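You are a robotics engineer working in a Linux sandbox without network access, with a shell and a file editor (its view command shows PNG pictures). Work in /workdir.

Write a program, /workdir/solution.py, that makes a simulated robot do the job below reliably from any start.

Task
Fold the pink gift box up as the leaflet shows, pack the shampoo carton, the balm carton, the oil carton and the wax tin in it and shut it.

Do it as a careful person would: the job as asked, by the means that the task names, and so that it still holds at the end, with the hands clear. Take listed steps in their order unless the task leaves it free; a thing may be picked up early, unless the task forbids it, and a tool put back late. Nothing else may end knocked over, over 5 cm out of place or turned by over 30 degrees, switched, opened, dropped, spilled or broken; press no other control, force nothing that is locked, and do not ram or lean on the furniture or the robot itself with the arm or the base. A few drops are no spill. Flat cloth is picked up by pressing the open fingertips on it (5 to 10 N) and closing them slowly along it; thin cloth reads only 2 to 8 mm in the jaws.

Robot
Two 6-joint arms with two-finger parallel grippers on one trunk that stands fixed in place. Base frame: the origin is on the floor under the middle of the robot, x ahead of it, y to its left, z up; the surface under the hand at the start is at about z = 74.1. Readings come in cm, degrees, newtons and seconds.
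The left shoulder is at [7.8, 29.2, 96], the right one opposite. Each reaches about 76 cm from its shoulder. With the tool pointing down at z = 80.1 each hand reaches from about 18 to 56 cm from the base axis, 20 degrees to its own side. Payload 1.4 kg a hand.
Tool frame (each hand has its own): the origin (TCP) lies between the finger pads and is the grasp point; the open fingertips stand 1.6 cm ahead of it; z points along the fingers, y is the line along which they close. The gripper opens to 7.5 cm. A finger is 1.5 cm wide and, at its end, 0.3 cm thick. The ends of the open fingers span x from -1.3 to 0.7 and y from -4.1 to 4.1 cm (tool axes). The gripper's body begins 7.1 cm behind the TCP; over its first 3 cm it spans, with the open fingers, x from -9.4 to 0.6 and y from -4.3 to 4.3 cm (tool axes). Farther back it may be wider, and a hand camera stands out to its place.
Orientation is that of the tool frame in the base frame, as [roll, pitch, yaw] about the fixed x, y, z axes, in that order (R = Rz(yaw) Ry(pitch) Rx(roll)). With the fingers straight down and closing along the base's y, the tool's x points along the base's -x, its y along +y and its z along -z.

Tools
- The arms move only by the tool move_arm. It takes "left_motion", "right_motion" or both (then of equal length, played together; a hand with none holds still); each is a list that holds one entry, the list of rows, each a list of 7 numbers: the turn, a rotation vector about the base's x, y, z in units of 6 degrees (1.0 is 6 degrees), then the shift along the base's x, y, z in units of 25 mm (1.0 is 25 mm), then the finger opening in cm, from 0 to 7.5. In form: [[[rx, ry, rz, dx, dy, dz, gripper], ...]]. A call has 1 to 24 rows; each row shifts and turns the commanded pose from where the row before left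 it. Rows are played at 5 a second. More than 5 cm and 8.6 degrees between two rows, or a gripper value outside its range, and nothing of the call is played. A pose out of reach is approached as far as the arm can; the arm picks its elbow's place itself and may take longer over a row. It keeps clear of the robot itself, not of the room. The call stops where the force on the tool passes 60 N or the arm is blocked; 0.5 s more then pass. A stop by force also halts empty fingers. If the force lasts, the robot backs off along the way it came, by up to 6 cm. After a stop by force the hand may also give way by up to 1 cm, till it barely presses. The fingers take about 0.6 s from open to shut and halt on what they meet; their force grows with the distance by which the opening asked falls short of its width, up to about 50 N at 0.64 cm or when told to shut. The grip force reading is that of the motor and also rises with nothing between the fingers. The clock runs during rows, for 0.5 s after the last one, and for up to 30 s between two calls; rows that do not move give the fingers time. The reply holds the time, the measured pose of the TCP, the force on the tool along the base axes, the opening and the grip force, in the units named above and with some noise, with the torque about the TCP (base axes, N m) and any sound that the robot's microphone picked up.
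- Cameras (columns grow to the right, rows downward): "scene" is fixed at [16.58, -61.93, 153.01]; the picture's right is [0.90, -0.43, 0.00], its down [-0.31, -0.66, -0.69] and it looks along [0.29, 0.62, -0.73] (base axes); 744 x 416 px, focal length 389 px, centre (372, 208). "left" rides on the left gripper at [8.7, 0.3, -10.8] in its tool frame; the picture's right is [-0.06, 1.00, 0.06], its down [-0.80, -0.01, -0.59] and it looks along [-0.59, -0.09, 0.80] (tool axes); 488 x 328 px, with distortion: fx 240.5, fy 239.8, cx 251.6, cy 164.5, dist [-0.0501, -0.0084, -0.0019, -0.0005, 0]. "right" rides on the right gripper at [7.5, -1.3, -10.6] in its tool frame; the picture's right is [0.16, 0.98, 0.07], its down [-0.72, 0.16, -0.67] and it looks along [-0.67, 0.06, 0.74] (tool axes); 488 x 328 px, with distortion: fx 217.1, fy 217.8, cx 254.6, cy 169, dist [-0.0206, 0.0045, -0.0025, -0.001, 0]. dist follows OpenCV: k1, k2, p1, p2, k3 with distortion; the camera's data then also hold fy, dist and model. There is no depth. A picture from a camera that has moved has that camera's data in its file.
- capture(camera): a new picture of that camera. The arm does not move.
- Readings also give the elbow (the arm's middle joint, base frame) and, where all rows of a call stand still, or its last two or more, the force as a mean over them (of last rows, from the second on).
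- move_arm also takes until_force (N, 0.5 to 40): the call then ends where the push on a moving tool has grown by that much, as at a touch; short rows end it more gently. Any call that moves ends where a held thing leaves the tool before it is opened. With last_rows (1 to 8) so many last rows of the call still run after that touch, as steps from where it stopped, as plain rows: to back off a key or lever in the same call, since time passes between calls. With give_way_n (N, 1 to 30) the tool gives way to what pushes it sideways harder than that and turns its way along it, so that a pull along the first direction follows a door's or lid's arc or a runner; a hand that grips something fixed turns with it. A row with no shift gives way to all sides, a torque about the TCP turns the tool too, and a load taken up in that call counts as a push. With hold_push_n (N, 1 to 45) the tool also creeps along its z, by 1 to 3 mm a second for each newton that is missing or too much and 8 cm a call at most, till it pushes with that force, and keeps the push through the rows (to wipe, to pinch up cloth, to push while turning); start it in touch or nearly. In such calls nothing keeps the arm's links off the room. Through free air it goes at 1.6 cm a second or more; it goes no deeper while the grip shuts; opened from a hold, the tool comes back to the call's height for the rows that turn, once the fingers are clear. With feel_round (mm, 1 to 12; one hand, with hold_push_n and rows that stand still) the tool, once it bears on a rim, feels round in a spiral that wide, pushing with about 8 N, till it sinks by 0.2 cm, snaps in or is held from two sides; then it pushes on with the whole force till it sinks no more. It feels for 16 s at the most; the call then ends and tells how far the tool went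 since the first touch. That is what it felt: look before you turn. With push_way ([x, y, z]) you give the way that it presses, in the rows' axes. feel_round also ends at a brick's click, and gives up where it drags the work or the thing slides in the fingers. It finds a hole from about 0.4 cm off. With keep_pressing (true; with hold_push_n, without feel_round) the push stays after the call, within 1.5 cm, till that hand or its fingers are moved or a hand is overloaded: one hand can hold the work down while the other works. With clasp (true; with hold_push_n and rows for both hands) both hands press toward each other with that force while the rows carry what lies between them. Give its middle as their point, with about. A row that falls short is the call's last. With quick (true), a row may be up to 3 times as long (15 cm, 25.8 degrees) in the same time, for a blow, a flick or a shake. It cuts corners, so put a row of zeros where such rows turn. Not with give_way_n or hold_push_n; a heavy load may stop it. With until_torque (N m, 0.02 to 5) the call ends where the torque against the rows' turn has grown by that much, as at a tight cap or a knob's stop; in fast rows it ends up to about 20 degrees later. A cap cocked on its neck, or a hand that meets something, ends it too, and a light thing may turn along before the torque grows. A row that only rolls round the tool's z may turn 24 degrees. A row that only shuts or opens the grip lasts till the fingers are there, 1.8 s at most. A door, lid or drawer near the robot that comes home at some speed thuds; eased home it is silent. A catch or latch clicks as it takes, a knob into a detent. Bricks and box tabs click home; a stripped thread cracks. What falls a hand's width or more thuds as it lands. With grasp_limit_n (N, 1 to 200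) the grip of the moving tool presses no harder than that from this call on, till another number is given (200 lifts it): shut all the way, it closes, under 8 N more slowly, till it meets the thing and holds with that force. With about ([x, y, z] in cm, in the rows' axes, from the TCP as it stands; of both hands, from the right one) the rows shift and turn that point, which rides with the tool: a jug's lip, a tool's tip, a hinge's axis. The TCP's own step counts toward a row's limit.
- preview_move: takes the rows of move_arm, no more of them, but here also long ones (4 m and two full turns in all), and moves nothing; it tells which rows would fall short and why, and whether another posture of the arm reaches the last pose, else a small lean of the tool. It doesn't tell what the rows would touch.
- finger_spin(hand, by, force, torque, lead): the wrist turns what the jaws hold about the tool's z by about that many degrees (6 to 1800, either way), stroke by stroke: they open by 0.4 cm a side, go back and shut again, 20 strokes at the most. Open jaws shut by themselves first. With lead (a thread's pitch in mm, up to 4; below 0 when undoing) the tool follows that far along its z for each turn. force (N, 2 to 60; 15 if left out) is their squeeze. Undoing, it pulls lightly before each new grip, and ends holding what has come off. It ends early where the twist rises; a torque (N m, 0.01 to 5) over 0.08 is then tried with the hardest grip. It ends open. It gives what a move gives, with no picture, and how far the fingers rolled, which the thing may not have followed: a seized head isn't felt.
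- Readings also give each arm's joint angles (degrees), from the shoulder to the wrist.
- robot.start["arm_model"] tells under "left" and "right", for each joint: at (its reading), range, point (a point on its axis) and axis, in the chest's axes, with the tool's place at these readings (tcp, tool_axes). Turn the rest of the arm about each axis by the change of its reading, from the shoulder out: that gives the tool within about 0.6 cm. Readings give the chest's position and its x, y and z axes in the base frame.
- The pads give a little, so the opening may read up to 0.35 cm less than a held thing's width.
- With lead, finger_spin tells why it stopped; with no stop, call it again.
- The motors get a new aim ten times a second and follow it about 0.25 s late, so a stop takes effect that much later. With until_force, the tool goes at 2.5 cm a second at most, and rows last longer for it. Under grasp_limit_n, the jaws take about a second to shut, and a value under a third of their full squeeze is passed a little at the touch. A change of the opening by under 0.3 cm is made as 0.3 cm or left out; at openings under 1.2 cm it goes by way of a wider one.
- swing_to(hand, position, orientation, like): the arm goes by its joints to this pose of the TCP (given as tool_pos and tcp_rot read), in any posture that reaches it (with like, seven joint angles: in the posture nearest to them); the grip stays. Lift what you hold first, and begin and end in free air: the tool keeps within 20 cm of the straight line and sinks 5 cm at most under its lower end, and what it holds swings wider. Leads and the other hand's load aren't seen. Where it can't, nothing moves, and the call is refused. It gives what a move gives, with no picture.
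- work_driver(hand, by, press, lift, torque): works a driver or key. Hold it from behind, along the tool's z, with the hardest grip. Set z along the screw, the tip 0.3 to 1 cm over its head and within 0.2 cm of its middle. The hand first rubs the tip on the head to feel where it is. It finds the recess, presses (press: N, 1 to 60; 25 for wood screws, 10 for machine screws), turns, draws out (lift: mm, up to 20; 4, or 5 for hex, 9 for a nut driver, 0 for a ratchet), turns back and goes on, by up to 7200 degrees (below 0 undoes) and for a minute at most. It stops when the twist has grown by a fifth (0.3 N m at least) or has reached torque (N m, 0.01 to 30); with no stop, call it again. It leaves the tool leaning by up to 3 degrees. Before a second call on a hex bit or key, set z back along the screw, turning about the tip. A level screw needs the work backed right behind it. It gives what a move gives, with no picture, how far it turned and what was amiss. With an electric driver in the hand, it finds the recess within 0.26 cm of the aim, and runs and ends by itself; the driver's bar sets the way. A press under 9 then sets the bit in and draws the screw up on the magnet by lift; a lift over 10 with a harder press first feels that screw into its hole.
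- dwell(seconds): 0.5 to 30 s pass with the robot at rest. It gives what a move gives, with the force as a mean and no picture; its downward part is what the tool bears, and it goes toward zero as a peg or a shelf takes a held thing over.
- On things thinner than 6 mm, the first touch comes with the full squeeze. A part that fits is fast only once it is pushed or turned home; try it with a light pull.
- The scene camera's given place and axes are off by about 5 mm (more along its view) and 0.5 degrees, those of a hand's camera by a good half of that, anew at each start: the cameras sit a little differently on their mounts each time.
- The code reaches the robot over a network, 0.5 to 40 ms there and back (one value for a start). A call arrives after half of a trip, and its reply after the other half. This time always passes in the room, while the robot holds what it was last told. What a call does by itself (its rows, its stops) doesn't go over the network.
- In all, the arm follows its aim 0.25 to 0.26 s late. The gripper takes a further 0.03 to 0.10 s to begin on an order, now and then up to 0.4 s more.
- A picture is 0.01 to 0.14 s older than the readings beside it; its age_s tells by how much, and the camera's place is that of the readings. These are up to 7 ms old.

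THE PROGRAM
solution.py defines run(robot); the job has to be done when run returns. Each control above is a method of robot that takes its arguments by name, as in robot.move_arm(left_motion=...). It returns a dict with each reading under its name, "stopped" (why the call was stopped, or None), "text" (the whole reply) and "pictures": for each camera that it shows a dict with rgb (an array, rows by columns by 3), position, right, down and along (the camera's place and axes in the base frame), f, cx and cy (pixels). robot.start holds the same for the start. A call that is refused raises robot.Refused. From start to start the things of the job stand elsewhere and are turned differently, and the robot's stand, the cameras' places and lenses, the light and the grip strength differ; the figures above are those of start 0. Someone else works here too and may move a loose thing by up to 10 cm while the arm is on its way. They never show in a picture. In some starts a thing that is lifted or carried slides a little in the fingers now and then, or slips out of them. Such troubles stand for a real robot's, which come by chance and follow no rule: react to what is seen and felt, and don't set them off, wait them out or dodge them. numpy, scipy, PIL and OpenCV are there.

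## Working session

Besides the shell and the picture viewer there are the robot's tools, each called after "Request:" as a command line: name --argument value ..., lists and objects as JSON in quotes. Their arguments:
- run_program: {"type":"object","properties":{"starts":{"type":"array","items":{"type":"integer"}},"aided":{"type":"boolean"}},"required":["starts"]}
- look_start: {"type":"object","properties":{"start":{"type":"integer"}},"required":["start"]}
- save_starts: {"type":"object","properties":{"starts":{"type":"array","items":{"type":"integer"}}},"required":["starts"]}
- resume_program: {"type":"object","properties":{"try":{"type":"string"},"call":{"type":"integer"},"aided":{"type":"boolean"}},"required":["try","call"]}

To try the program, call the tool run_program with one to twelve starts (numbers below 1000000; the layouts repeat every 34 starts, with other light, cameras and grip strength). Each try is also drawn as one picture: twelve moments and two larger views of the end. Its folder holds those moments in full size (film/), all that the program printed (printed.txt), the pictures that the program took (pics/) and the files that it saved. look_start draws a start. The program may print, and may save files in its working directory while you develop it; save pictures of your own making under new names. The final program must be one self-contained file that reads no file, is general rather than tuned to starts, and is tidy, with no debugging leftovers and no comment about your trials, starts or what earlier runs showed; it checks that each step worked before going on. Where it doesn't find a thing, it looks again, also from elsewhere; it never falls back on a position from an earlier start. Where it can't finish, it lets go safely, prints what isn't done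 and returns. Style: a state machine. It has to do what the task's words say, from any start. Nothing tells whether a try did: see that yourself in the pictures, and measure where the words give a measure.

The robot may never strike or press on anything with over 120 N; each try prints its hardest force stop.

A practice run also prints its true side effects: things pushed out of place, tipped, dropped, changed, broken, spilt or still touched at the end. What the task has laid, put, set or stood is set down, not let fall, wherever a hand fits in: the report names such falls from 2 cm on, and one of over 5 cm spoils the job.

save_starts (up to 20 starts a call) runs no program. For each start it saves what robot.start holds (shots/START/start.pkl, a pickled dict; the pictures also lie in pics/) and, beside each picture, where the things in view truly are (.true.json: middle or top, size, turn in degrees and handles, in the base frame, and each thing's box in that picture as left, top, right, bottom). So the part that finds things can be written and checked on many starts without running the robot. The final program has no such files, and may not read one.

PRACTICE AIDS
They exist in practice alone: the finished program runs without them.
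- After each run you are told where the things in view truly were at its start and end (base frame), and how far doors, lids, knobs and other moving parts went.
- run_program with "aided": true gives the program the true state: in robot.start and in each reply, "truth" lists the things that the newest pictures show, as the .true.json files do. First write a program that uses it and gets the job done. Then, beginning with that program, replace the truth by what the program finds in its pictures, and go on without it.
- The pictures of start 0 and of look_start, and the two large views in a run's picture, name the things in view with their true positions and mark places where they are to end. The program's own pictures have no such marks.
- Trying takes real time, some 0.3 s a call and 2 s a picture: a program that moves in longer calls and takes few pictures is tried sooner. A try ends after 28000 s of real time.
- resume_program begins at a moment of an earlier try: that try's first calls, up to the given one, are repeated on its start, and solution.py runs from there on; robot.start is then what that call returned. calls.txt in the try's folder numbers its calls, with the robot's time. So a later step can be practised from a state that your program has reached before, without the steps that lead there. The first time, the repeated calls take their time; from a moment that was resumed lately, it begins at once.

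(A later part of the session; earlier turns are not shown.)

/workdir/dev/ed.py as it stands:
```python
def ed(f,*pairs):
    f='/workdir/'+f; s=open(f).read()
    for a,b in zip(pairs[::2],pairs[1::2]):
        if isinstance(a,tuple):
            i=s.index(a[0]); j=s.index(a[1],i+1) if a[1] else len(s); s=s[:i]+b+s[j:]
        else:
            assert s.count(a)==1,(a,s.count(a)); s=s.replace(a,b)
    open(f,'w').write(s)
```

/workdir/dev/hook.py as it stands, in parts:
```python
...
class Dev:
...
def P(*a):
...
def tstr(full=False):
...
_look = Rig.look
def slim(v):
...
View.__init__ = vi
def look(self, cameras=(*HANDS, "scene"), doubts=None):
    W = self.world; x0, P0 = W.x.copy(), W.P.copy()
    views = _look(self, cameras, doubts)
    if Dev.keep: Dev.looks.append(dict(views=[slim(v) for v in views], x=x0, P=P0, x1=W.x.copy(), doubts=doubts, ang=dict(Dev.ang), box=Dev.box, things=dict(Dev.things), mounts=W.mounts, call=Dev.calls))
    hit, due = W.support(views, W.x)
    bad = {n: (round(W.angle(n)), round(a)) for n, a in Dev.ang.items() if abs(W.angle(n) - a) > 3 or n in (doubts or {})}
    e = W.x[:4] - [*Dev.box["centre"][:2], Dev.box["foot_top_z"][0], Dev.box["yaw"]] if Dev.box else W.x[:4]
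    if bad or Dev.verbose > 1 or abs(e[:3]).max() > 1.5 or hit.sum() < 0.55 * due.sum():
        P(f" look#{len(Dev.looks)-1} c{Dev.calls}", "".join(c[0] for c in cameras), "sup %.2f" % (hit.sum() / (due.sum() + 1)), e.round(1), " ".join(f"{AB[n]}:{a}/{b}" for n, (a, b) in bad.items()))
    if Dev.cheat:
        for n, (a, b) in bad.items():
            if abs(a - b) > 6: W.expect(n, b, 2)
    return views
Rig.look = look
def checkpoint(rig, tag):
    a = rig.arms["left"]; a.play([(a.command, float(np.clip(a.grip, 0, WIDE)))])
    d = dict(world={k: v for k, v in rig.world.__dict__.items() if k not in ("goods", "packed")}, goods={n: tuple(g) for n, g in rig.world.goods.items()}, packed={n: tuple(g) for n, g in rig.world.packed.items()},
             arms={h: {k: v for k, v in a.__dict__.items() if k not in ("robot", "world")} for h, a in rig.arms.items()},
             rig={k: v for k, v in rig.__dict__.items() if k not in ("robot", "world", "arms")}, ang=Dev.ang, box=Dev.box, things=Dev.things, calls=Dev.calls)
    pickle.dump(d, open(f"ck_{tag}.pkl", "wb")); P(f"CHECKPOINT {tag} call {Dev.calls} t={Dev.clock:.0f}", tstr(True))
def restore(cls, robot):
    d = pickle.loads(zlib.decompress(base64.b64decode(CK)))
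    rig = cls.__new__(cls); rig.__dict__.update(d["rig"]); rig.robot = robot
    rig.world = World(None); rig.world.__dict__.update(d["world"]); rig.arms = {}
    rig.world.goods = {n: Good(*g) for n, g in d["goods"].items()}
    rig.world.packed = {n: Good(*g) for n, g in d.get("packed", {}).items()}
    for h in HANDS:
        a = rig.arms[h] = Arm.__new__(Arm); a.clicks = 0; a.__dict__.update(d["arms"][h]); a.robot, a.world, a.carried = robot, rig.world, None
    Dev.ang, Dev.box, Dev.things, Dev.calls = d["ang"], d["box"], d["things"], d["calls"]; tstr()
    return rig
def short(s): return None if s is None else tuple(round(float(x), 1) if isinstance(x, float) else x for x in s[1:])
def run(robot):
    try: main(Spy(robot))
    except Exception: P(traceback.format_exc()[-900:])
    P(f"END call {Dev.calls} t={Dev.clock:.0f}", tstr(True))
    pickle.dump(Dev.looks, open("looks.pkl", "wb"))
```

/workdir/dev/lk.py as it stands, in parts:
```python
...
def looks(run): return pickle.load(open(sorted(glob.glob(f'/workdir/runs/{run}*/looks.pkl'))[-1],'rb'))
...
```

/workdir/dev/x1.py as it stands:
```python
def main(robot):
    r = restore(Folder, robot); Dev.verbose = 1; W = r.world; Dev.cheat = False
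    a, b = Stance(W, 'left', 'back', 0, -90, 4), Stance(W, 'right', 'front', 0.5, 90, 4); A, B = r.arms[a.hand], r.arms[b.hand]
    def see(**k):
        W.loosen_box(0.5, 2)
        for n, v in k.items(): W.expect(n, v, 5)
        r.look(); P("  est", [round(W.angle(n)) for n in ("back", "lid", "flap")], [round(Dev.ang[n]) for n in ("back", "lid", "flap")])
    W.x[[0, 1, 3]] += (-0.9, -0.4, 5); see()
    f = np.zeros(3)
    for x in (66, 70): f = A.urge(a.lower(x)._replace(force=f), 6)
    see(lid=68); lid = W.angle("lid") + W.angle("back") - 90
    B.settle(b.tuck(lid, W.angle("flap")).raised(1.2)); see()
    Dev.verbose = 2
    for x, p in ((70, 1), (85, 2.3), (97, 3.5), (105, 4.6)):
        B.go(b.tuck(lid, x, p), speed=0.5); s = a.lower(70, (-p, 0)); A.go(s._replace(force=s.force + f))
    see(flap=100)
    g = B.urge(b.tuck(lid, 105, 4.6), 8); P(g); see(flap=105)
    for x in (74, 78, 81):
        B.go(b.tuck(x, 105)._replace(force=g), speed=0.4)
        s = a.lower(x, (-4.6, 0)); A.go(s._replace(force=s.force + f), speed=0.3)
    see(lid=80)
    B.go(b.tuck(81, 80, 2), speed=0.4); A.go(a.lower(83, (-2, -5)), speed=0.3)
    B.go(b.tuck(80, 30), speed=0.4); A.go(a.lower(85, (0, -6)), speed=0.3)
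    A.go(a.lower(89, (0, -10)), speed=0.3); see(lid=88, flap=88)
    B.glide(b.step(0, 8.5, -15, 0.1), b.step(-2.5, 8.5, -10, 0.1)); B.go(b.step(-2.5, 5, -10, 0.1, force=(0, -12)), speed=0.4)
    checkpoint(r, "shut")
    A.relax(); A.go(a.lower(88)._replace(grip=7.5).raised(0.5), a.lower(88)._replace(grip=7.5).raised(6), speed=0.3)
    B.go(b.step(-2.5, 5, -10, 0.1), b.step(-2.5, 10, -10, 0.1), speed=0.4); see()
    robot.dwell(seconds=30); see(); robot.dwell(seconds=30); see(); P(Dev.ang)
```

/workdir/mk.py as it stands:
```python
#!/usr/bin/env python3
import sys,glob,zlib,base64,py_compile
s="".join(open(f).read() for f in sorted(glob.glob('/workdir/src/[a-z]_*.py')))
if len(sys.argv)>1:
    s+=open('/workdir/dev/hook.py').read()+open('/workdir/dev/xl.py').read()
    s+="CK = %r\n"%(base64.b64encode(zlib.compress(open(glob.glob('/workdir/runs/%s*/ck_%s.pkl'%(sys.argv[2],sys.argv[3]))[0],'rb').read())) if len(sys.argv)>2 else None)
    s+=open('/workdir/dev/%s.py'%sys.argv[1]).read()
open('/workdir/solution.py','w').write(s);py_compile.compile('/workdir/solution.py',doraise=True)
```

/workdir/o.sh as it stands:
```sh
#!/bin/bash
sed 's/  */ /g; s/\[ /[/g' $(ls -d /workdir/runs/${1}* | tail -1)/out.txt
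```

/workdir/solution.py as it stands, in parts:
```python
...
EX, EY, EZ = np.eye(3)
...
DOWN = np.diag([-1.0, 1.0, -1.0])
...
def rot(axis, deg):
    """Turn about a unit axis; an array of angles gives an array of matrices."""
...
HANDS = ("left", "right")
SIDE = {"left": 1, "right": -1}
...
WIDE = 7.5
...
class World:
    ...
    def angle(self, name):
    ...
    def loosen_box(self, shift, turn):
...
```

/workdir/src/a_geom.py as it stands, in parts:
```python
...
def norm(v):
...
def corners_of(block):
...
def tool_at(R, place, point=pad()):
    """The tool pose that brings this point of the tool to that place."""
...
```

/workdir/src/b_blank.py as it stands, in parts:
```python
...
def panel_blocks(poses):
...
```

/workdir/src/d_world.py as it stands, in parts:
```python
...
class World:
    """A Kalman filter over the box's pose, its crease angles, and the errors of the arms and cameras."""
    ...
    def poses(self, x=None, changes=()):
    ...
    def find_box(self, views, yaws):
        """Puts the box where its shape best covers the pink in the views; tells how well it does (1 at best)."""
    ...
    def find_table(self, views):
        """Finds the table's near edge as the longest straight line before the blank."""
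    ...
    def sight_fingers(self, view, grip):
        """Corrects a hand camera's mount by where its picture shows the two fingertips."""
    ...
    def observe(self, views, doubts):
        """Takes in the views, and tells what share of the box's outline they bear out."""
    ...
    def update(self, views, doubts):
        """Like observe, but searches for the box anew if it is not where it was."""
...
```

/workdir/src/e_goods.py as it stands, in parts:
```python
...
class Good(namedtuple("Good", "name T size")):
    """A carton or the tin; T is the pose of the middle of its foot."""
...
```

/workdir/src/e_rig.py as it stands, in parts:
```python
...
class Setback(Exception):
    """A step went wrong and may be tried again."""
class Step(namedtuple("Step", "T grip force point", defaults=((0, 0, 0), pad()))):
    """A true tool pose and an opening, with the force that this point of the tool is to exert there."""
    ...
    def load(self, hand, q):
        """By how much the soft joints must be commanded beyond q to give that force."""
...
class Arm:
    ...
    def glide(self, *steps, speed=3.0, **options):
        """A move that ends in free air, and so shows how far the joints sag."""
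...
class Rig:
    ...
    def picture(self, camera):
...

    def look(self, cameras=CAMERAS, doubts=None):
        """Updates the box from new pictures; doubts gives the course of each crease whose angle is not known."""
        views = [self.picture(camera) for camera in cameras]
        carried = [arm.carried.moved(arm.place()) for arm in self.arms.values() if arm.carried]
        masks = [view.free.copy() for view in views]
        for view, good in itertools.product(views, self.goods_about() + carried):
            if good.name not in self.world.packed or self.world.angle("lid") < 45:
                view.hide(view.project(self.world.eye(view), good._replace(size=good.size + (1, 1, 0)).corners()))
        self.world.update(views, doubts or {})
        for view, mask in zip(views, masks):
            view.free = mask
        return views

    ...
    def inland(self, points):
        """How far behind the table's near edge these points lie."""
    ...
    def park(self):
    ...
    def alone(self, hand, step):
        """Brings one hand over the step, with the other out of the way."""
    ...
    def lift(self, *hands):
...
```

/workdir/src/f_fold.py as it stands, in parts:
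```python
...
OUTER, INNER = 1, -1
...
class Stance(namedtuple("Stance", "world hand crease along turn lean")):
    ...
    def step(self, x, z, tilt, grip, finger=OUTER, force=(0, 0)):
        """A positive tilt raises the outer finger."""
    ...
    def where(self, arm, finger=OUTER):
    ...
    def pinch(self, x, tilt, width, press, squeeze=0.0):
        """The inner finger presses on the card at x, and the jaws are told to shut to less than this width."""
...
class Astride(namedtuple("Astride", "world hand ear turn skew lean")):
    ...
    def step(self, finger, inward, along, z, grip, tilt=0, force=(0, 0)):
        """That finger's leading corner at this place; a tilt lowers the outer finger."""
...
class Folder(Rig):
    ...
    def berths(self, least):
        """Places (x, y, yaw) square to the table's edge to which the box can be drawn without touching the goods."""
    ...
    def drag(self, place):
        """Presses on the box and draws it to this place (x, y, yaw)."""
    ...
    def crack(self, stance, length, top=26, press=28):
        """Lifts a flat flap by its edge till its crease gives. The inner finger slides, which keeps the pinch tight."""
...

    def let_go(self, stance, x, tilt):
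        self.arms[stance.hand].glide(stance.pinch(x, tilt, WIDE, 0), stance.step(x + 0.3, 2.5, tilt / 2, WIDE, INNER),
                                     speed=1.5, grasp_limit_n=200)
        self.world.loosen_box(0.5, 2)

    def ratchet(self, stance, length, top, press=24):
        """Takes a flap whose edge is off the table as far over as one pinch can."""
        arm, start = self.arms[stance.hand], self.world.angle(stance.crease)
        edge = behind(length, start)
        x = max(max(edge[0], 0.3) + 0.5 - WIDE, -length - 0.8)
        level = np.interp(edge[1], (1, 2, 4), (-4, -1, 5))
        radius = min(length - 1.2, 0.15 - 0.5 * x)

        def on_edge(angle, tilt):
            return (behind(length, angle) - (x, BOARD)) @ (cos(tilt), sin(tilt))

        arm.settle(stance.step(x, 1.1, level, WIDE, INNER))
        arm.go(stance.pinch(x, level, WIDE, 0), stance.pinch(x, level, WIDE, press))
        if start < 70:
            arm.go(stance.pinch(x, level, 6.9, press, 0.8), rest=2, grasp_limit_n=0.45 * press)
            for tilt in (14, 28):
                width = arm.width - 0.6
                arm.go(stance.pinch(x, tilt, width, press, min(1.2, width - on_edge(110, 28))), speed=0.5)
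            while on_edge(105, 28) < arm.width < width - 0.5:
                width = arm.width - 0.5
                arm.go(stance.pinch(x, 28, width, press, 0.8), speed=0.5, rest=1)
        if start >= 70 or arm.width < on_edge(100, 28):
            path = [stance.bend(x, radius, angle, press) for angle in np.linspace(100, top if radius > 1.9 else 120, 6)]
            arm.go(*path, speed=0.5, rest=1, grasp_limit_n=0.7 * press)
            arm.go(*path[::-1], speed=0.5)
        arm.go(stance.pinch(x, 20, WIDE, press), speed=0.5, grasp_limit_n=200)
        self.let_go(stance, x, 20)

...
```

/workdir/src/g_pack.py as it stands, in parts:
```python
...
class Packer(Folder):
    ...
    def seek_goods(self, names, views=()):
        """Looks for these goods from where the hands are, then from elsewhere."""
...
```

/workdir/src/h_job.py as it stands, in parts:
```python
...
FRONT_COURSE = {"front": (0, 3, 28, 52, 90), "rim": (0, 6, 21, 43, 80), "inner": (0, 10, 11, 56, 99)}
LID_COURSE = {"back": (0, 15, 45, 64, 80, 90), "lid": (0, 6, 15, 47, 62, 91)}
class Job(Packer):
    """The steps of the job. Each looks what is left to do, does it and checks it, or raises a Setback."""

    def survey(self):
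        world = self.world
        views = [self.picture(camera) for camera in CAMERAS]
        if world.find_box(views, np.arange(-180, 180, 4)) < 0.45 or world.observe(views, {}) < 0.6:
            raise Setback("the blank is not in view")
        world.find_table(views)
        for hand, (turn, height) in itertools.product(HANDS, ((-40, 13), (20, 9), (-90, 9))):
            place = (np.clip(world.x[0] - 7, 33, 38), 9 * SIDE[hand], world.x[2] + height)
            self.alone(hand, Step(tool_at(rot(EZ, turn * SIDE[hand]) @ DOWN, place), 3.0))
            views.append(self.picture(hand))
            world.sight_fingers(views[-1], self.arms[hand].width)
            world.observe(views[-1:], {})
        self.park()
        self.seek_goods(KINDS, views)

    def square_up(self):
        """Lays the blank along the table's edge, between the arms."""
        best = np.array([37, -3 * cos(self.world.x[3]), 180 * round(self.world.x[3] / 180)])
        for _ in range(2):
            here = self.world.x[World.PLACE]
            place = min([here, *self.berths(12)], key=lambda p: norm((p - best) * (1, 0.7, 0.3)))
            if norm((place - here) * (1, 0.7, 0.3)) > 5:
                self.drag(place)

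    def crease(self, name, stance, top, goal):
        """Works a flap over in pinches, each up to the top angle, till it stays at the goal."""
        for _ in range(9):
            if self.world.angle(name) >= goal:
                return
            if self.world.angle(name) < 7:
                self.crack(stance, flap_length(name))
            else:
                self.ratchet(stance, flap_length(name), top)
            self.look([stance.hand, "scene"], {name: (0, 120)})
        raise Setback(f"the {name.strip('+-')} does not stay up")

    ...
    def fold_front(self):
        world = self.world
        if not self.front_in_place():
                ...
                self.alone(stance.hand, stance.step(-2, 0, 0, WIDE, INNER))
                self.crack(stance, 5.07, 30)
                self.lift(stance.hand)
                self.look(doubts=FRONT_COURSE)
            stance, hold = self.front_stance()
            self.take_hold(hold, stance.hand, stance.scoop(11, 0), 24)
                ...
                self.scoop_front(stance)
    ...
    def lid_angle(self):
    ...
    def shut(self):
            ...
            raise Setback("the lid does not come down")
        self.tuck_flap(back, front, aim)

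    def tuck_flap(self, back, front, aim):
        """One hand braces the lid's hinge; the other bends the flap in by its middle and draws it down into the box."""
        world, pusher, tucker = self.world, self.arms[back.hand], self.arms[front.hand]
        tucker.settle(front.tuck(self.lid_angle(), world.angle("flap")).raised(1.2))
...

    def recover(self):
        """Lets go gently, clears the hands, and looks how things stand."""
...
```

View /workdir/v/a.png

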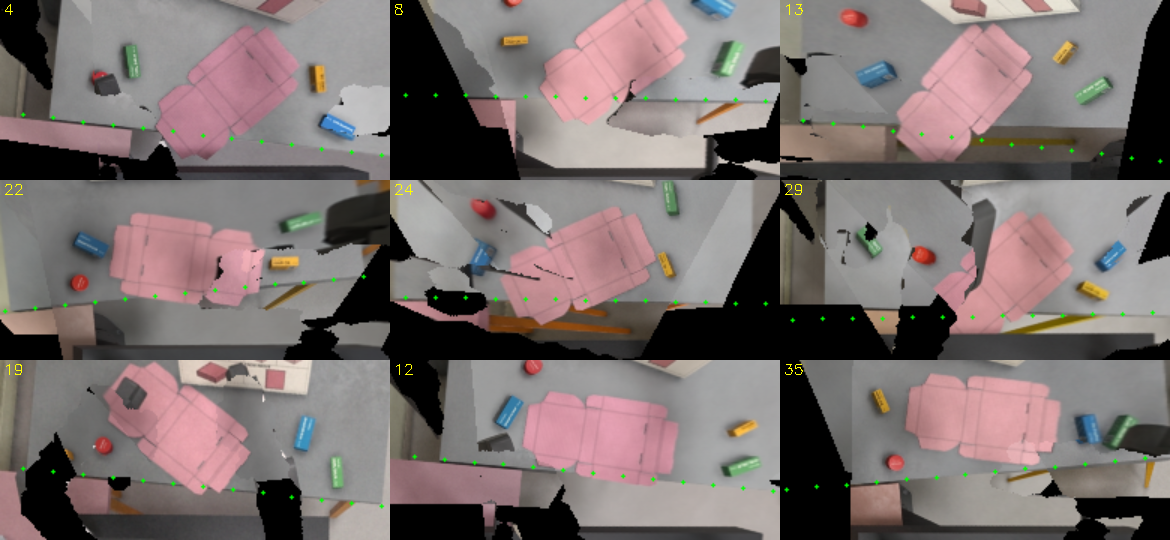

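```bash
cd /workdir && python3 - <<'E'
exec(open('dev/ed.py').read())
ed('src/h_job.py',
("    def survey(self):","    def square_up"),
'''    def survey(self):
        """Finds the blank, the table's edge and the goods, and measures the arms' errors against the blank."""
        world = self.world
        views = [self.picture(camera) for camera in CAMERAS]
        if world.find_box(views, np.arange(-180, 180, 4)) < 0.45 or world.observe(views, {}) < 0.6:
            self.park()
            raise Setback("the blank is not in view")
        for hand, (turn, height) in itertools.product(HANDS, ((-40, 13), (20, 9), (-90, 9))):
            place = (np.clip(world.x[0] - 7, 33, 38), 9 * SIDE[hand], world.x[2] + height)
            self.alone(hand, Step(tool_at(rot(EZ, turn * SIDE[hand]) @ DOWN, place), 3.0))
            views.append(self.picture(hand))
            world.sight_fingers(views[-1], self.arms[hand].width)
            world.observe(views[-1:], {})
        self.park()
        world.find_table(views + self.look())
        self.seek_goods(KINDS, views)

''',
'''        self.tuck_flap(back, front, aim)

''','''        self.tuck_flap(back, front, aim)
        if self.lid_angle() < 84:
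            raise Setback("the lid does not stay shut")

''',
'''    def recover(self):''','''    def clear_up(self):
        """Draws the shut box away from the table's edge, and takes the hands off."""
        world = self.world
        if self.inland(corners_of(panel_blocks(world.poses())[0])).min() < 2.5:
            here = world.x[World.PLACE]
            self.drag(min(self.berths(13), key=lambda p: norm((p - here) * (1, 1, 0.1)), default=here + (4, 0, 0)))
        self.park()
        self.look(doubts=LID_COURSE)

    def recover(self):''')
open('src/i_run.py','w').write('''

# ---------------------------------------------------------------- the state machine

class State(enum.Enum):
    """The states in their order: what each is for, its step, and how often that may be tried."""
    SURVEY = ("find the blank", Job.survey, 3)
    SQUARE_UP = ("lay the blank straight", Job.square_up, 3)
    SIDES = ("fold up the sides", Job.fold_sides, 5)
    EARS = ("turn in the ears", Job.fold_ears, 5)
    FRONT = ("roll the front wall over", Job.fold_front, 5)
    TABS = ("click the tabs home", Job.press_tabs, 3)
    BACK = ("fold up the back wall", Job.raise_back, 4)
    TUCKS = ("fold the wings and the flap", Job.fold_tucks, 5)
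    PACK = ("pack the goods", Job.pack, 10)
    SHUT = ("shut the lid", Job.shut, 5)
    CLEAR = ("leave the box safely on the table", Job.clear_up, 3)
    DONE = ("", None, 0)

    def __init__(self, purpose, step, tries):
        self.purpose, self.step, self.tries = purpose, step, tries

    def onward(self):
        """This state and those after it."""
        return list(State)[list(State).index(self):]


def attempt(job, step):
    """Takes a step, and tells whether it worked."""
    try:
        step(job)
        return True
    except (Setback, job.robot.Refused) as trouble:
        print("Setback:", trouble)
        return False


def work(job, state):
    failures = dict.fromkeys(State, 0)
    while state is not State.DONE and failures[state] < state.tries:
        if not attempt(job, state.step):
            failures[state] += 1
            any(attempt(job, Job.recover) for _ in range(3))
        elif state is State.CLEAR and job.lid_angle() < 84:
            state = State.SHUT
            failures[state] += 1
        else:
            state = state.onward()[1]
    return state


def run(robot):
    left = work(Job(robot), State.SURVEY).onward()[:-1]
    print("Not done: " + "; ".join(state.purpose for state in left) if left else "The box is folded, packed and shut.")
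''')
open('dev/xl.py','w').write('''_attempt = attempt
class Halt(Exception): pass
Dev.until = None; Dev.fails = 0; Dev.maxfails = 99; Dev.ck = True
def attempt(job, step):
    t = time.process_time(); P("==", step.__name__)
    try: step(job); ok = True
    except (Setback, job.robot.Refused) as e: P("SETBACK", str(e)[:200], traceback.extract_tb(e.__traceback__)[-1].name, [f.name for f in traceback.extract_tb(e.__traceback__)[1:4]]); ok = False
    if ok and Dev.ck and step.__name__ != "recover": checkpoint(job, step.__name__)
    P("   cpu %.0f" % (time.process_time() - t))
    Dev.fails += not ok
    if Dev.fails > Dev.maxfails or (ok and step.__name__ == Dev.until): raise Halt
    return ok
def trace(cls, *names):
    for n in names:
        def f(self, *a, _f=getattr(cls, n), _n=n, **k):
            P(" ", _n, *[short(x) if isinstance(x, (Stance, Astride, Hold)) else x.name if isinstance(x, Good) else x.hand if isinstance(x, Arm) else np.round(x, 1) if isinstance(x, (float, np.ndarray)) else x for x in a]); return _f(self, *a, **k)
        setattr(cls, n, f)
trace(Folder, "drag", "crack", "ratchet", "poke_ear", "turn_ear", "scoop_front", "roll_front", "stroke_front", "raise_lid", "press", "bear_down")
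trace(Packer, "pick", "stow", "draw_near", "set_down"); trace(Job, "tuck_flap")
''')
open('dev/x1.py','w').write('''def main(robot):
    Dev.cheat = False; Dev.verbose = 0; Dev.maxfails = 2
    work(Job(robot), State.SURVEY)
''')
ed('dev/hook.py','    except Exception: P(traceback','    except Halt: pass\n    except Exception: P(traceback')
E
./mk.py x1
```

```text
(no output)
```

Request:
run_program --starts '[14]' --aided true

```text
start 14: the program ran to its end; ended at 441 s after 360 calls; force stops 1, the hardest at 64 N; side effects: none; picture: runs/050_start14/film.png
truly, at the start (base frame, cm): pink gift box middle [39.6, -3.4, 74.2], turned -9.0 degrees; shampoo carton middle [37.3, -35.5, 75.2], turned -90.0 degrees; pink gift box inside top [39.6, -3.3, 74.4], turned -9.0 degrees; balm carton middle [54.0, 34.3, 75.1], turned 18.0 degrees; oil carton middle [52.1, -31.5, 75.1], turned -6.0 degrees; wax tin middle [44.3, 46.0, 75.2], turned -179.0 degrees; pink gift box left lid wing middle [32.6, 18.8, 74.2], turned to 0.0 degrees (shut 90.0, open 0.0); pink gift box lid middle [42.9, 16.8, 74.2], turned to 0.0 degrees (shut 90.0, open 0.0); pink gift box left back ear middle [29.9, 8.8, 74.2], turned to 0.0 degrees (shut 90.0, open 0.0); pink gift box lid flap middle [44.4, 26.3, 74.2], turned to 0.0 degrees (shut 90.0, open 0.0); pink gift box back wall middle [41.3, 7.0, 74.2], turned to -0.0 degrees (shut 90.0, open 0.0); pink gift box left front ear middle [26.5, -12.2, 74.2], turned to -0.0 degrees (shut 90.0, open 0.0); pink gift box wall top middle [37.5, -16.5, 74.2], turned to -0.0 degrees (shut 90.0, open 0.0); pink gift box right lid wing middle [53.3, 15.5, 74.2], turned to 0.0 degrees (shut 90.0, open 0.0); pink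 gift box front wall middle [37.9, -13.8, 74.2], turned to -0.0 degrees (shut 90.0, open 0.0); pink gift box inner wall middle [37.0, -19.1, 74.2], turned to 0.0 degrees (shut 90.0, open 0.0)
truly, at the end (base frame, cm): pink gift box middle [44.0, -2.4, 74.2], turned -13.0 degrees; shampoo carton middle [37.3, -35.5, 75.2], turned -90.0 degrees; pink gift box inside top [44.1, -2.2, 74.4], turned -13.0 degrees; balm carton middle [54.0, 34.3, 75.1], turned 18.0 degrees; oil carton middle [52.1, -31.5, 75.1], turned -6.0 degrees; wax tin middle [44.3, 46.0, 75.2], turned -179.0 degrees; pink gift box back wall middle [46.4, 7.9, 74.2], turned to 0.0 degrees (shut 90.0, open 0.0); pink gift box right side middle [53.3, -4.5, 76.6], turned to 80.6 degrees (shut 90.0, open 0.0); pink gift box left side middle [34.9, -0.3, 76.6], turned to 83.8 degrees (shut 90.0, open 0.0); pink gift box right back ear middle [56.0, 5.6, 76.5], turned to -8.3 degrees (shut 90.0, open 0.0); pink gift box left back ear middle [36.6, 10.0, 76.5], turned to -13.7 degrees (shut 90.0, open 0.0); pink gift box right front ear middle [48.8, -11.3, 77.0], turned to 93.8 degrees (shut 90.0, open 0.0); pink gift box front wall middle [41.7, -12.6, 74.2], turned to 0.0 degrees (shut 90.0, open 0.0); pink gift box left front ear middle [31.8, -10.5, 76.5], turned to -13.4 degrees (shut 90.0, open 0.0); pink gift box wall top middle [41.1, -15.2, 74.2], turned to -0.0 degrees (shut 90.0, open 0.0); pink gift box lid middle [48.6, 17.6, 74.2], turned to -0.0 degrees (shut 90.0, open 0.0)
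truly, parts that move: pink gift box left lid wing turns from 90 (shut) to 0 (open) degrees: 0 at the start, 0 to 0.1 on the way, 0.1 at the end; pink gift box lid turns from 90 (shut) to 0 (open) degrees: 0 at the start, -0.1 to 0.3 on the way, -0 at the end; pink gift box left back ear turns from 90 (shut) to 0 (open) degrees: 0 at the start, -29 to 0.1 on the way, -13.7 at the end; pink gift box lid flap turns from 90 (shut) to 0 (open) degrees: 0 at the start, 0 to 0 on the way, 0 at the end; pink gift box back wall turns from 90 (shut) to 0 (open) degrees: -0 at the start, -0.4 to 1.9 on the way, 0 at the end; pink gift box left front ear turns from 90 (shut) to 0 (open) degrees: -0 at the start, -28.5 to 0.1 on the way, -13.4 at the end; pink gift box wall top turns from 90 (shut) to 0 (open) degrees: -0 at the start, -0 to -0 on the way, -0 at the end; pink gift box right lid wing turns from 90 (shut) to 0 (open) degrees: 0 at the start, 0 to 0.6 on the way, 0.6 at the end
```

```bash
cd /workdir; ./o.sh | cut -c1-150
```

```text
== survey
CHECKPOINT survey call 25 t=33 box=39.6,-3.4,-9,t0
 cpu 3
== square_up
CHECKPOINT square_up call 26 t=35 box=39.6,-3.4,-9,t0
 cpu 1
== fold_sides
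 look#2 c31 lrs sup 0.92 [-0.8 -1.3 0.1 -2. ] s+:-1/0
 crack ('right', 'side+', -3, 90, 4) 4.7
 look#4 c43 rs sup 0.91 [-0.8 -1.3 -0. -2.2] s+:1/10
 crack ('right', 'side+', -3, 90, 4) 4.7
 look#5 c45 r sup 0.73 [-0.8 -1.2 -0.1 -2.1] s+:3/10
 look#6 c57 rs sup 0.91 [-0.8 -1.2 -0. -2.1] s+:3/17
 crack ('right', 'side+', -3, 90, 4) 4.7
 look#7 c59 r sup 0.71 [-0.7 -1.1 -0.1 -2.1] s+:4/17
 look#8 c70 rs sup 0.90 [-0.7 -1.2 -0. -1.9] s+:3/20
 crack ('right', 'side+', -3, 90, 4) 4.7
 look#9 c72 r sup 0.72 [-0.7 -1.1 -0.1 -1.8] s+:4/19
 look#10 c84 rs sup 0.89 [-0.7 -1.1 -0.1 -1.8] s+:4/22
 crack ('right', 'side+', -3, 90, 4) 4.7
 look#11 c86 r sup 0.70 [-0.6 -1.1 -0.1 -1.8] s+:4/22
 look#12 c98 rs sup 0.89 [-0.7 -1.1 -0.1 -1.8] s+:2/27
 crack ('right', 'side+', -3, 90, 4) 4.7
 look#13 c100 r sup 0.64 [-0.6 -1.1 -0. -1.8] s+:2/27
 look#14 c110 rs sup 0.88 [-0.7 -1.1 -0.1 -1.6] s+:3/29
 crack ('right', 'side+', -3, 90, 4) 4.7
 look#15 c112 r sup 0.63 [-0.7 -1. -0.1 -1.6] s+:3/29
 look#16 c124 rs sup 0.92 [-0.6 -1.1 -0.1 -1.3] s+:36/31
 ratchet ('right', 'side+', -3, 90, 4) 4.7 165
 look#17 c136 rs sup 0.93 [-0.7 -1.1 -0.1 -1.4] s+:42/42
 ratchet ('right', 'side+', -3, 90, 4) 4.7 165
 look#18 c149 rs sup 0.93 [-0.7 -1.1 -0.1 -1.4] s+:62/63
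SETBACK the side does not stay up crease ['fold_sides', 'crease']
 cpu 6
== recover
 cpu 0
== fold_sides
 look#20 c166 lrs sup 0.92 [-0.6 -1.1 -0.1 -1.3] s+:61/63
 ratchet ('right', 'side+', -3, 90, 4) 4.7 165
 look#21 c178 rs sup 0.93 [-0.6 -1.1 -0.1 -1.3] s+:78/77
 ratchet ('right', 'side+', -3, 90, 4) 4.7 165
 look#22 c188 rs sup 0.88 [-0.6 -1.1 -0.1 -1.3] be+:0/-8 fe+:0/-8 s+:84/82
 look#23 c193 lrs sup 0.88 [-0.6 -1.2 -0.1 -1.3] s-:4/0 be+:0/-8 fe+:0/-8
 crack ('right', 'side-', -3, -90, -3) 4.7
 look#24 c195 r sup 0.90 [-0.7 -1.2 -0. -1.4] s-:4/0 be+:0/-8 fe+:0/-8
 look#25 c205 rs sup 0.91 [-0.8 -1.2 0. -1.7] s-:15/10 be+:0/-8 fe+:0/-8
 ratchet ('right', 'side-', -3, -90, -3) 4.7 165
 look#26 c215 rs sup 0.92 [-0.8 -1.3 0.1 -1.6] s-:27/24 be+:0/-8 fe+:0/-8
 ratchet ('right', 'side-', -3, -90, -3) 4.7 165
 look#27 c224 rs sup 0.91 [-0.8 -1.4 0.1 -1.6] s-:34/32 be+:0/-8 fe+:0/-8
 ratchet ('right', 'side-', -3, -90, -3) 4.7 165
 look#28 c236 rs sup 0.91 [-0.7 -1.4 0.1 -1.4] s-:40/41 be+:0/-8 fe+:0/-8
 ratchet ('right', 'side-', -3, -90, -3) 4.7 165
 >> stopped in row 7 (right hand): the force on the tool passed its limit at 64 N (the readings are from after the stop); the commanded pose is now th
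SETBACK the right arm was stopped play ['fold_sides', 'crease', 'f']
 cpu 4
== recover
 look#29 c258 lrs sup 0.59 [-0.4 -1.6 0.1 -0.2] s-:42/62 be+:0/-8 fe+:0/-8
 cpu 1
== fold_sides
 look#30 c263 lrs sup 0.91 [-0.7 -1.5 0.2 -0.9] s-:62/62 be+:0/-8 fe+:0/-8
 ratchet ('right', 'side-', 0, -90, 12) 4.7 165
 look#31 c276 rs sup 0.87 [-0.7 -1.5 0.2 -1. ] be-:0/-7 fe-:0/-7 s-:77/78 be+:0/-8 fe+:0/-8
 ratchet ('right', 'side-', 0, -90, 12) 4.7 165
 look#32 c284 rs sup 0.82 [-0.8 -1.5 0.2 -1. ] be-:0/-14 fe-:0/-13 s-:84/84 be+:0/-8 fe+:0/-8
CHECKPOINT fold_sides call 286 t=347 be-=-14 fe-=-13 w+=1 s-=84 be+=-8 fe+=-8 s+=81 box=45.4,-2.4,-13,t0
 cpu 2
== fold_ears
 look#33 c291 lrs sup 0.81 [-0.7 -1.6 0.2 -1. ] be-:0/-14 fe-:0/-13 be+:0/-8 fe+:0/-8
 press ('left', (-4, np.float64(16.0), 0.29), 30, 3, 6.0) 15
 poke_ear ('right', 'front ear+', 90, 0, 36)
 look#34 c297 r sup 0.74 [-0.6 -1.6 0.2 -1.1] be-:0/-14 fe-:0/-13 be+:0/-8 fe+:0/-8
 look#35 c306 lrs sup 0.68 [-0.7 -1.6 0.1 -1. ] be-:0/-14 fe-:0/-13 be+:0/-8 fe+:50/48
 turn_ear ('right', 'front ear+', 90, 0, 36) 178
 look#36 c308 r sup 0.81 [-0.7 -1.6 0.1 -1. ] be-:0/-14 fe-:0/-13 be+:0/-8
 look#37 c320 lrs sup 0.85 [-0.7 -1.6 0.1 -1. ] be-:0/-14 fe-:0/-13 be+:0/-8 fe+:99/94
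 drag [39.2 -4. -1. ]
 look#38 c324 rs sup 0.80 [-0.7 -1.6 0.2 -1. ] be-:0/-14 fe-:0/-13 s-:89/84 be+:0/-8 fe+:99/94
 press ('right', (0, 2, 0.29), 90, 3, 6.0) 14
 look#39 c334 lrs sup 0.84 [-0.6 -1.5 0.2 -1.1] be-:0/-14 fe-:0/-13 be+:0/-8 fe+:99/94
 drag [39.2 -4. -1. ]
 look#40 c337 rs sup 0.77 [-0.6 -1.5 0.2 -1.1] be-:0/-14 fe-:0/-13 s-:87/84 be+:0/-8 fe+:99/94
 press ('right', (0, 2, 0.29), 90, 3, 6.0) 14
 look#41 c347 lrs sup 0.86 [-0.6 -1.4 0.2 -1.4] be-:0/-14 fe-:0/-13 be+:0/-8 fe+:99/94
 drag [39.2 -4. -1. ]
 look#42 c350 rs sup 0.79 [-0.6 -1.4 0.2 -1.4] be-:0/-14 fe-:0/-13 s-:87/84 be+:0/-8 fe+:99/94
 press ('right', (0, 2, 0.29), 90, 3, 6.0) 14
 look#43 c360 lrs sup 0.86 [-0.6 -1.4 0.3 -1.3] be-:0/-14 fe-:0/-13 be+:0/-8 fe+:99/94
SETBACK the hands have no room for the next step arrange ['fold_ears', 'ear_stance', 'arrange']
 cpu 11
END call 360 t=441 be-=-14 fe-=-13 w+=1 s-=84 be+=-8 fe+=94 s+=81 box=44.0,-2.4,-13,t0
```

```bash
cd /workdir && python3 dev/lk.py 050 8rs 14rs 29rs && sed -n '236,250p;322,336p' runs/050_start14/calls.txt | cut -c1-200
```

```text
236 286.6 s capture
237 288.1 s move_arm
238 289.1 s move_arm
239 290.0 s move_arm
240 291.3 s move_arm
241 292.4 s move_arm
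242 294.0 s move_arm
243 295.7 s move_arm
244 296.8 s move_arm
245 298.7 s move_arm
246 300.0 s move_arm
247 300.7 s move_arm
248 301.4 s move_arm
249 302.8 s move_arm
250 304.1 s move_arm
322 395.1 s move_arm
323 395.1 s capture
324 395.1 s capture
325 396.7 s move_arm
326 397.7 s move_arm
327 398.6 s move_arm
328 399.9 s move_arm
329 403.6 s move_arm
330 406.0 s move_arm
331 407.5 s move_arm
332 407.5 s capture
333 407.6 s capture
334 407.6 s capture
335 411.8 s move_arm
336 411.8 s capture
```

View /workdir/v/a.png

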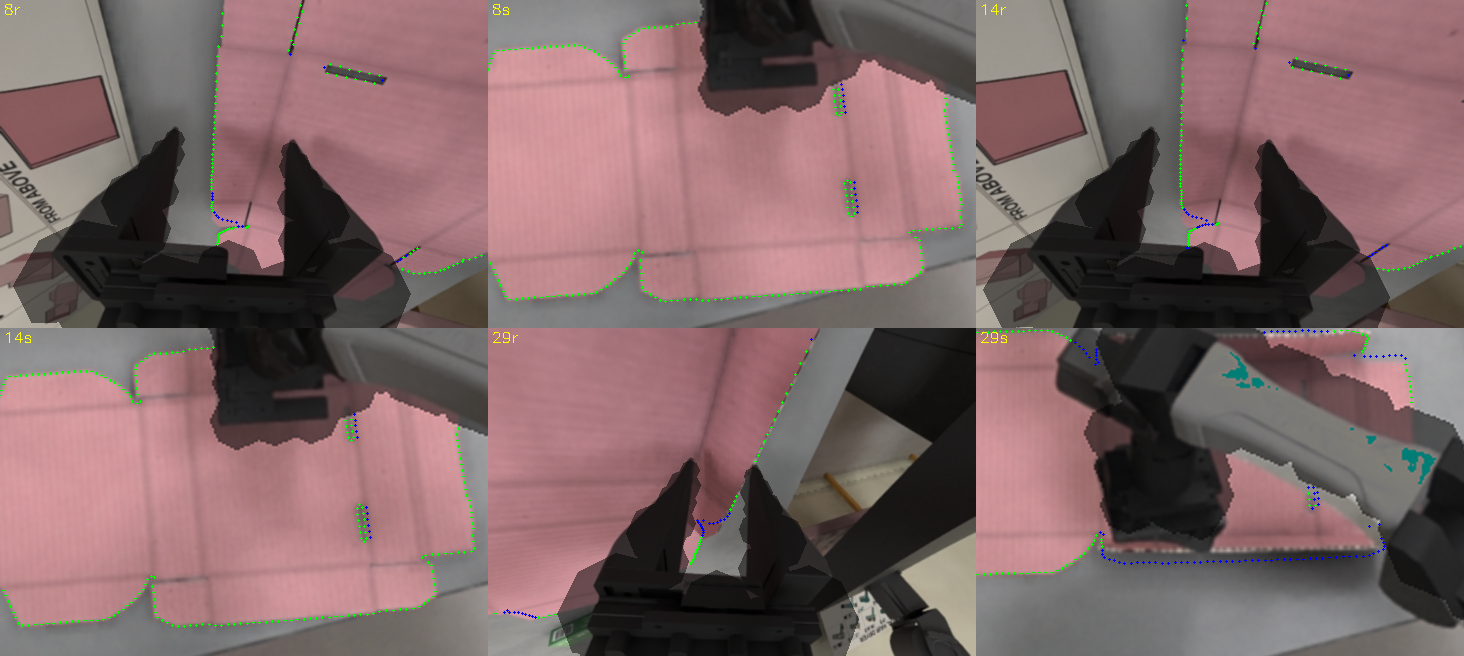

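```bash
cd /workdir && python3 - <<'E'
exec(open('dev/ed.py').read())
ed('src/e_rig.py','def look(self, cameras=CAMERAS, doubts=None):','def look(self, cameras=CAMERAS, doubts=None, earlier=()):',
'        self.world.update(views, doubts or {})','        self.world.update([*earlier, *views], doubts or {})')
ed('src/f_fold.py',
("    def let_go(self","    def ratchet"),
'''    def let_go(self, stance, x, tilt):
        self.arms[stance.hand].glide(stance.pinch(x, tilt, WIDE, 0), stance.step(x + 0.3, 2.5, 26, WIDE, INNER),
                                     speed=1.5, grasp_limit_n=200)
        self.world.loosen_box(0.5, 2)

    def gauge(self, stance, doubts):
        """Looks from two sides, since one view can't tell a flat flap from a lifted one."""
        arm, first = self.arms[stance.hand], self.picture(stance.hand)
        arm.glide(stance.step(max(stance.where(arm, INNER)[0], -3), 3, 0, WIDE, INNER))
        self.look([stance.hand, "scene"], doubts, [first])

''')
ed('src/h_job.py','self.look([stance.hand, "scene"], {name: (0, 120)})','self.gauge(stance, {name: (0, 120)})',
'''                self.crack(stance, 5.07, 30)
                self.lift(stance.hand)
                self.look(doubts=FRONT_COURSE)
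''','''                self.crack(stance, 5.07, 30)
                self.gauge(stance, FRONT_COURSE)
                self.lift(stance.hand)
''')
ed('dev/hook.py','def look(self, cameras=(*HANDS, "scene"), doubts=None):','def look(self, cameras=(*HANDS, "scene"), doubts=None, earlier=()):',
'_look(self, cameras, doubts)','_look(self, cameras, doubts, earlier)',
'views=[slim(v) for v in views],','views=[slim(v) for v in (*earlier, *views)], ck=pickle.dumps(snap(self)),',
"if abs(W.angle(n) - a) > 3 or n in (doubts or {})}","if abs(W.angle(n) - a) > 5 + 12 * (a < 0) or n in (doubts or {})}",
"abs(e[:3]).max() > 1.5","abs(e[:3]).max() > 2.2",
("def checkpoint(","def restore"),
'''def snap(rig):
    return dict(world={k: v for k, v in rig.world.__dict__.items() if k not in ("goods", "packed")}, goods={n: tuple(g) for n, g in rig.world.goods.items()}, packed={n: tuple(g) for n, g in rig.world.packed.items()},
             arms={h: {k: (v and tuple(v) if k == "carried" else v) for k, v in a.__dict__.items() if k not in ("robot", "world")} for h, a in rig.arms.items()},
             rig={k: v for k, v in rig.__dict__.items() if k not in ("robot", "world", "arms")}, ang=Dev.ang, box=Dev.box, things=Dev.things, calls=Dev.calls)
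def checkpoint(rig, tag):
    pickle.dump(snap(rig), open(f"ck_{tag}.pkl", "wb")); P(f"CK {tag} c{Dev.calls} t={Dev.clock:.0f}", tstr(True))
''',
"a.robot, a.world, a.carried = robot, rig.world, None","a.robot, a.world, a.carried = robot, rig.world, a.carried and Good(*a.carried)")
open('mk.py','w').write('''#!/usr/bin/env python3
import sys,glob,zlib,base64,py_compile,pickle
s="".join(open(f).read() for f in sorted(glob.glob('/workdir/src/[a-z]_*.py')))
if len(sys.argv)>1:
    s+=open('/workdir/dev/hook.py').read()+open('/workdir/dev/xl.py').read();ck=None
    if len(sys.argv)>2:
        d=glob.glob('/workdir/runs/%s*'%sys.argv[2]);d=min(d,key=len)
        ck=pickle.load(open(d+'/looks.pkl','rb'))[int(sys.argv[3])]['ck'] if sys.argv[3].isdigit() else open(d+'/ck_%s.pkl'%sys.argv[3],'rb').read()
        print(d.split('/')[-1],'call',pickle.loads(ck)['calls']);ck=base64.b64encode(zlib.compress(ck))
    s+="CK = %r\\n"%ck+open('/workdir/dev/%s.py'%sys.argv[1]).read()
open('/workdir/solution.py','w').write(s);py_compile.compile('/workdir/solution.py',doraise=True)
''')
open('dev/x1.py','w').write('''def main(robot):
    Dev.cheat = False; Dev.verbose = 2; Dev.maxfails = 0; Dev.until = "fold_ears"
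    work(restore(Job, robot), State.SIDES)
''')
E
./mk.py x1 050 square_up
```

```text
050_start14 call 26
```

Request:
resume_program --try "050_start14" --call 26 --aided true

```text
start 14: the program ran to its end; ended at 335 s after 247 calls; force stops 0; side effects: none; picture: runs/051_start14/film.png
truly, at the start (base frame, cm): pink gift box middle [39.6, -3.4, 74.2], turned -9.0 degrees; shampoo carton middle [37.3, -35.5, 75.2], turned -90.0 degrees; pink gift box inside top [39.6, -3.3, 74.4], turned -9.0 degrees; balm carton middle [54.0, 34.3, 75.1], turned 18.0 degrees; oil carton middle [52.1, -31.5, 75.1], turned -6.0 degrees; wax tin middle [44.3, 46.0, 75.2], turned -179.0 degrees; pink gift box left lid wing middle [32.6, 18.8, 74.2], turned to 0.0 degrees (shut 90.0, open 0.0); pink gift box lid middle [42.9, 16.8, 74.2], turned to 0.0 degrees (shut 90.0, open 0.0); pink gift box left back ear middle [29.9, 8.8, 74.2], turned to 0.0 degrees (shut 90.0, open 0.0); pink gift box lid flap middle [44.4, 26.3, 74.2], turned to 0.0 degrees (shut 90.0, open 0.0); pink gift box back wall middle [41.3, 7.0, 74.2], turned to -0.0 degrees (shut 90.0, open 0.0); pink gift box left front ear middle [26.5, -12.2, 74.2], turned to -0.0 degrees (shut 90.0, open 0.0); pink gift box wall top middle [37.5, -16.5, 74.2], turned to -0.0 degrees (shut 90.0, open 0.0); pink gift box right lid wing middle [53.3, 15.5, 74.2], turned to 0.0 degrees (shut 90.0, open 0.0); pink gift box front wall middle [37.9, -13.8, 74.2], turned to -0.0 degrees (shut 90.0, open 0.0); pink gift box inner wall middle [37.0, -19.1, 74.2], turned to 0.0 degrees (shut 90.0, open 0.0)
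truly, at the end (base frame, cm): pink gift box middle [39.0, -3.0, 74.2], turned -11.0 degrees; shampoo carton middle [37.3, -35.5, 75.2], turned -90.0 degrees; pink gift box inside top [39.0, -2.8, 74.4], turned -11.0 degrees; balm carton middle [54.0, 34.3, 75.1], turned 18.0 degrees; oil carton middle [52.1, -31.5, 75.1], turned -6.0 degrees; wax tin middle [44.3, 46.0, 75.2], turned -179.0 degrees; pink gift box right side middle [48.2, -4.7, 76.6], turned to 83.7 degrees (shut 90.0, open 0.0); pink gift box left side middle [29.8, -1.2, 76.6], turned to 84.9 degrees (shut 90.0, open 0.0); pink gift box back wall middle [41.0, 7.4, 74.2], turned to 0.0 degrees (shut 90.0, open 0.0); pink gift box right front ear middle [44.0, -11.7, 76.9], turned to 93.6 degrees (shut 90.0, open 0.0); pink gift box right back ear middle [50.9, 5.3, 76.5], turned to -15.4 degrees (shut 90.0, open 0.0); pink gift box left back ear middle [30.8, 9.0, 76.5], turned to -21.3 degrees (shut 90.0, open 0.0); pink gift box front wall middle [37.0, -13.3, 74.2], turned to 0.0 degrees (shut 90.0, open 0.0); pink gift box wall top middle [36.5, -16.0, 74.2], turned to 0.0 degrees (shut 90.0, open 0.0); pink gift box left front ear middle [26.8, -11.4, 76.5], turned to -21.3 degrees (shut 90.0, open 0.0); pink gift box inner wall middle [36.0, -18.6, 74.2], turned to 0.0 degrees (shut 90.0, open 0.0)
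truly, parts that move: pink gift box left lid wing turns from 90 (shut) to 0 (open) degrees: 0 at the start, 0 to 0.1 on the way, 0.1 at the end; pink gift box lid turns from 90 (shut) to 0 (open) degrees: 0 at the start, -0.3 to 0 on the way, -0 at the end; pink gift box left back ear turns from 90 (shut) to 0 (open) degrees: 0 at the start, -33 to 0.1 on the way, -21.3 at the end; pink gift box lid flap turns from 90 (shut) to 0 (open) degrees: 0 at the start, 0 to 0 on the way, 0 at the end; pink gift box back wall turns from 90 (shut) to 0 (open) degrees: -0 at the start, -0 to 0.4 on the way, 0 at the end; pink gift box left front ear turns from 90 (shut) to 0 (open) degrees: -0 at the start, -21.3 to 0.2 on the way, -21.3 at the end; pink gift box wall top turns from 90 (shut) to 0 (open) degrees: -0 at the start, -0 to -0 on the way, 0 at the end; pink gift box right lid wing turns from 90 (shut) to 0 (open) degrees: 0 at the start, 0 to 0.1 on the way, 0.1 at the end
```

```bash
cd /workdir; ./o.sh | grep -v '^ [lr] \[' | cut -c1-150
```

```text
== fold_sides
 look#0 c31 lrs sup 0.92 [-0.8 -1.3 0.1 -2. ] s+:-1/0
 crack ('right', 'side+', -3, 90, 4) 4.7
 look#1 c33 r sup 0.77 [-0.8 -1.2 -0.1 -1.9] 
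 look#2 c46 rs sup 0.69 [-0.8 -1.2 0.4 -1.8] s+:15/11
 ratchet ('right', 'side+', -3, 90, 4) 4.7 165
 look#3 c59 rs sup 0.86 [-0.6 -1.1 0.3 -1.2] s+:9/24
 ratchet ('right', 'side+', -3, 90, 4) 4.7 165
 look#4 c72 rs sup 0.86 [-0.6 -1.2 0.3 -1. ] s+:24/34
 ratchet ('right', 'side+', -3, 90, 4) 4.7 165
 look#5 c89 rs sup 0.89 [-0.6 -1.1 0.2 -0.9] s+:62/64
 ratchet ('right', 'side+', -3, 90, 4) 4.7 165
 look#6 c104 rs sup 0.85 [-0.7 -1.1 0.1 -1.1] s+:80/80
 ratchet ('right', 'side+', -3, 90, 4) 4.7 165
 look#7 c116 rs sup 0.83 [-0.7 -1.1 0. -1.2] s+:83/85
 look#8 c121 lrs sup 0.86 [-0.7 -1.2 -0. -1.1] s-:4/0
 crack ('right', 'side-', -3, -90, -3) 4.7
 look#9 c123 r sup 0.92 [-0.7 -1.2 -0. -1.1] 
 look#10 c136 rs sup 0.86 [-0.8 -1.2 0.1 -1.4] s-:19/12
 ratchet ('right', 'side-', -3, -90, -3) 4.7 165
 look#11 c149 rs sup 0.88 [-0.8 -1.2 0.1 -1.4] s-:26/25
 ratchet ('right', 'side-', -3, -90, -3) 4.7 165
 look#12 c161 rs sup 0.87 [-0.8 -1.2 0.1 -1.4] s-:35/35
 ratchet ('right', 'side-', -3, -90, -3) 4.7 165
 look#13 c176 rs sup 0.87 [-0.8 -1.2 0.1 -1.3] s-:58/60
 ratchet ('right', 'side-', -3, -90, -3) 4.7 165
 look#14 c191 rs sup 0.84 [-0.8 -1.2 0.1 -1.3] s-:74/78
 ratchet ('right', 'side-', -3, -90, -3) 4.7 165
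 look#15 c203 rs sup 0.83 [-0.8 -1.2 0.1 -1.3] be-:0/-21 s-:81/85
CK fold_sides c204 t=251 be-=-21 s-=85 be+=-15 fe+=-15 s+=84 box=39.0,-3.0,-11,t0
 cpu 10
== fold_ears
 look#16 c209 lrs sup 0.75 [-0.8 -1.2 0.2 -1.3] be-:0/-21
 press ('left', (-4, np.float64(16.0), 0.29), 60, 3, 6.0) 15
 poke_ear ('right', 'front ear+', 90, 0, 36)
 look#17 c213 r sup 0.67 [-0.7 -1. 0.2 -1.5] be-:0/-21
 look#18 c222 lrs sup 0.69 [-0.7 -1.2 0.2 -1.4] be-:0/-21 fe-:0/-21 fe+:52/49
 turn_ear ('right', 'front ear+', 90, 0, 36) 178
 look#19 c224 r sup 0.77 [-0.7 -1.2 0.2 -1.4] be-:0/-21 fe-:0/-21
 look#20 c234 lrs sup 0.83 [-0.7 -1.2 0.2 -1.3] be-:0/-21 fe-:0/-21 fe+:96/94
 drag [39.2 -4. -1. ]
 look#21 c238 rs sup 0.92 [-0.7 -1.2 0.2 -1.3] be-:0/-21 fe-:0/-21
 press ('right', (0, 2, 0.29), 90, 3, 6.0) 14
 look#22 c248 lrs sup 0.82 [-0.7 -1.3 0.2 -1.3] be-:0/-21 fe-:0/-21
 drag [39.2 -4. -1. ]
 look#23 c251 rs sup 0.93 [-0.7 -1.3 0.2 -1.2] be-:0/-21 fe-:0/-21
 press ('right', (0, 2, 0.29), 90, 3, 6.0) 14
 look#24 c261 lrs sup 0.82 [-0.7 -1.3 0.2 -1.2] be-:0/-21 fe-:0/-21
 drag [39.2 -4. -1. ]
 look#25 c264 rs sup 0.93 [-0.7 -1.3 0.2 -1.3] be-:0/-21 fe-:0/-21
 press ('right', (0, 2, 0.29), 90, 3, 6.0) 14
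 look#26 c273 lrs sup 0.82 [-0.7 -1.3 0.2 -1.3] be-:0/-21 fe-:0/-21
SETBACK the hands have no room for the next step arrange ['fold_ears', 'ear_stance', 'arrange']
 cpu 16
END call 273 t=334 be-=-21 fe-=-21 s-=85 be+=-15 fe+=94 s+=84 box=39.0,-3.0,-11,t0
```

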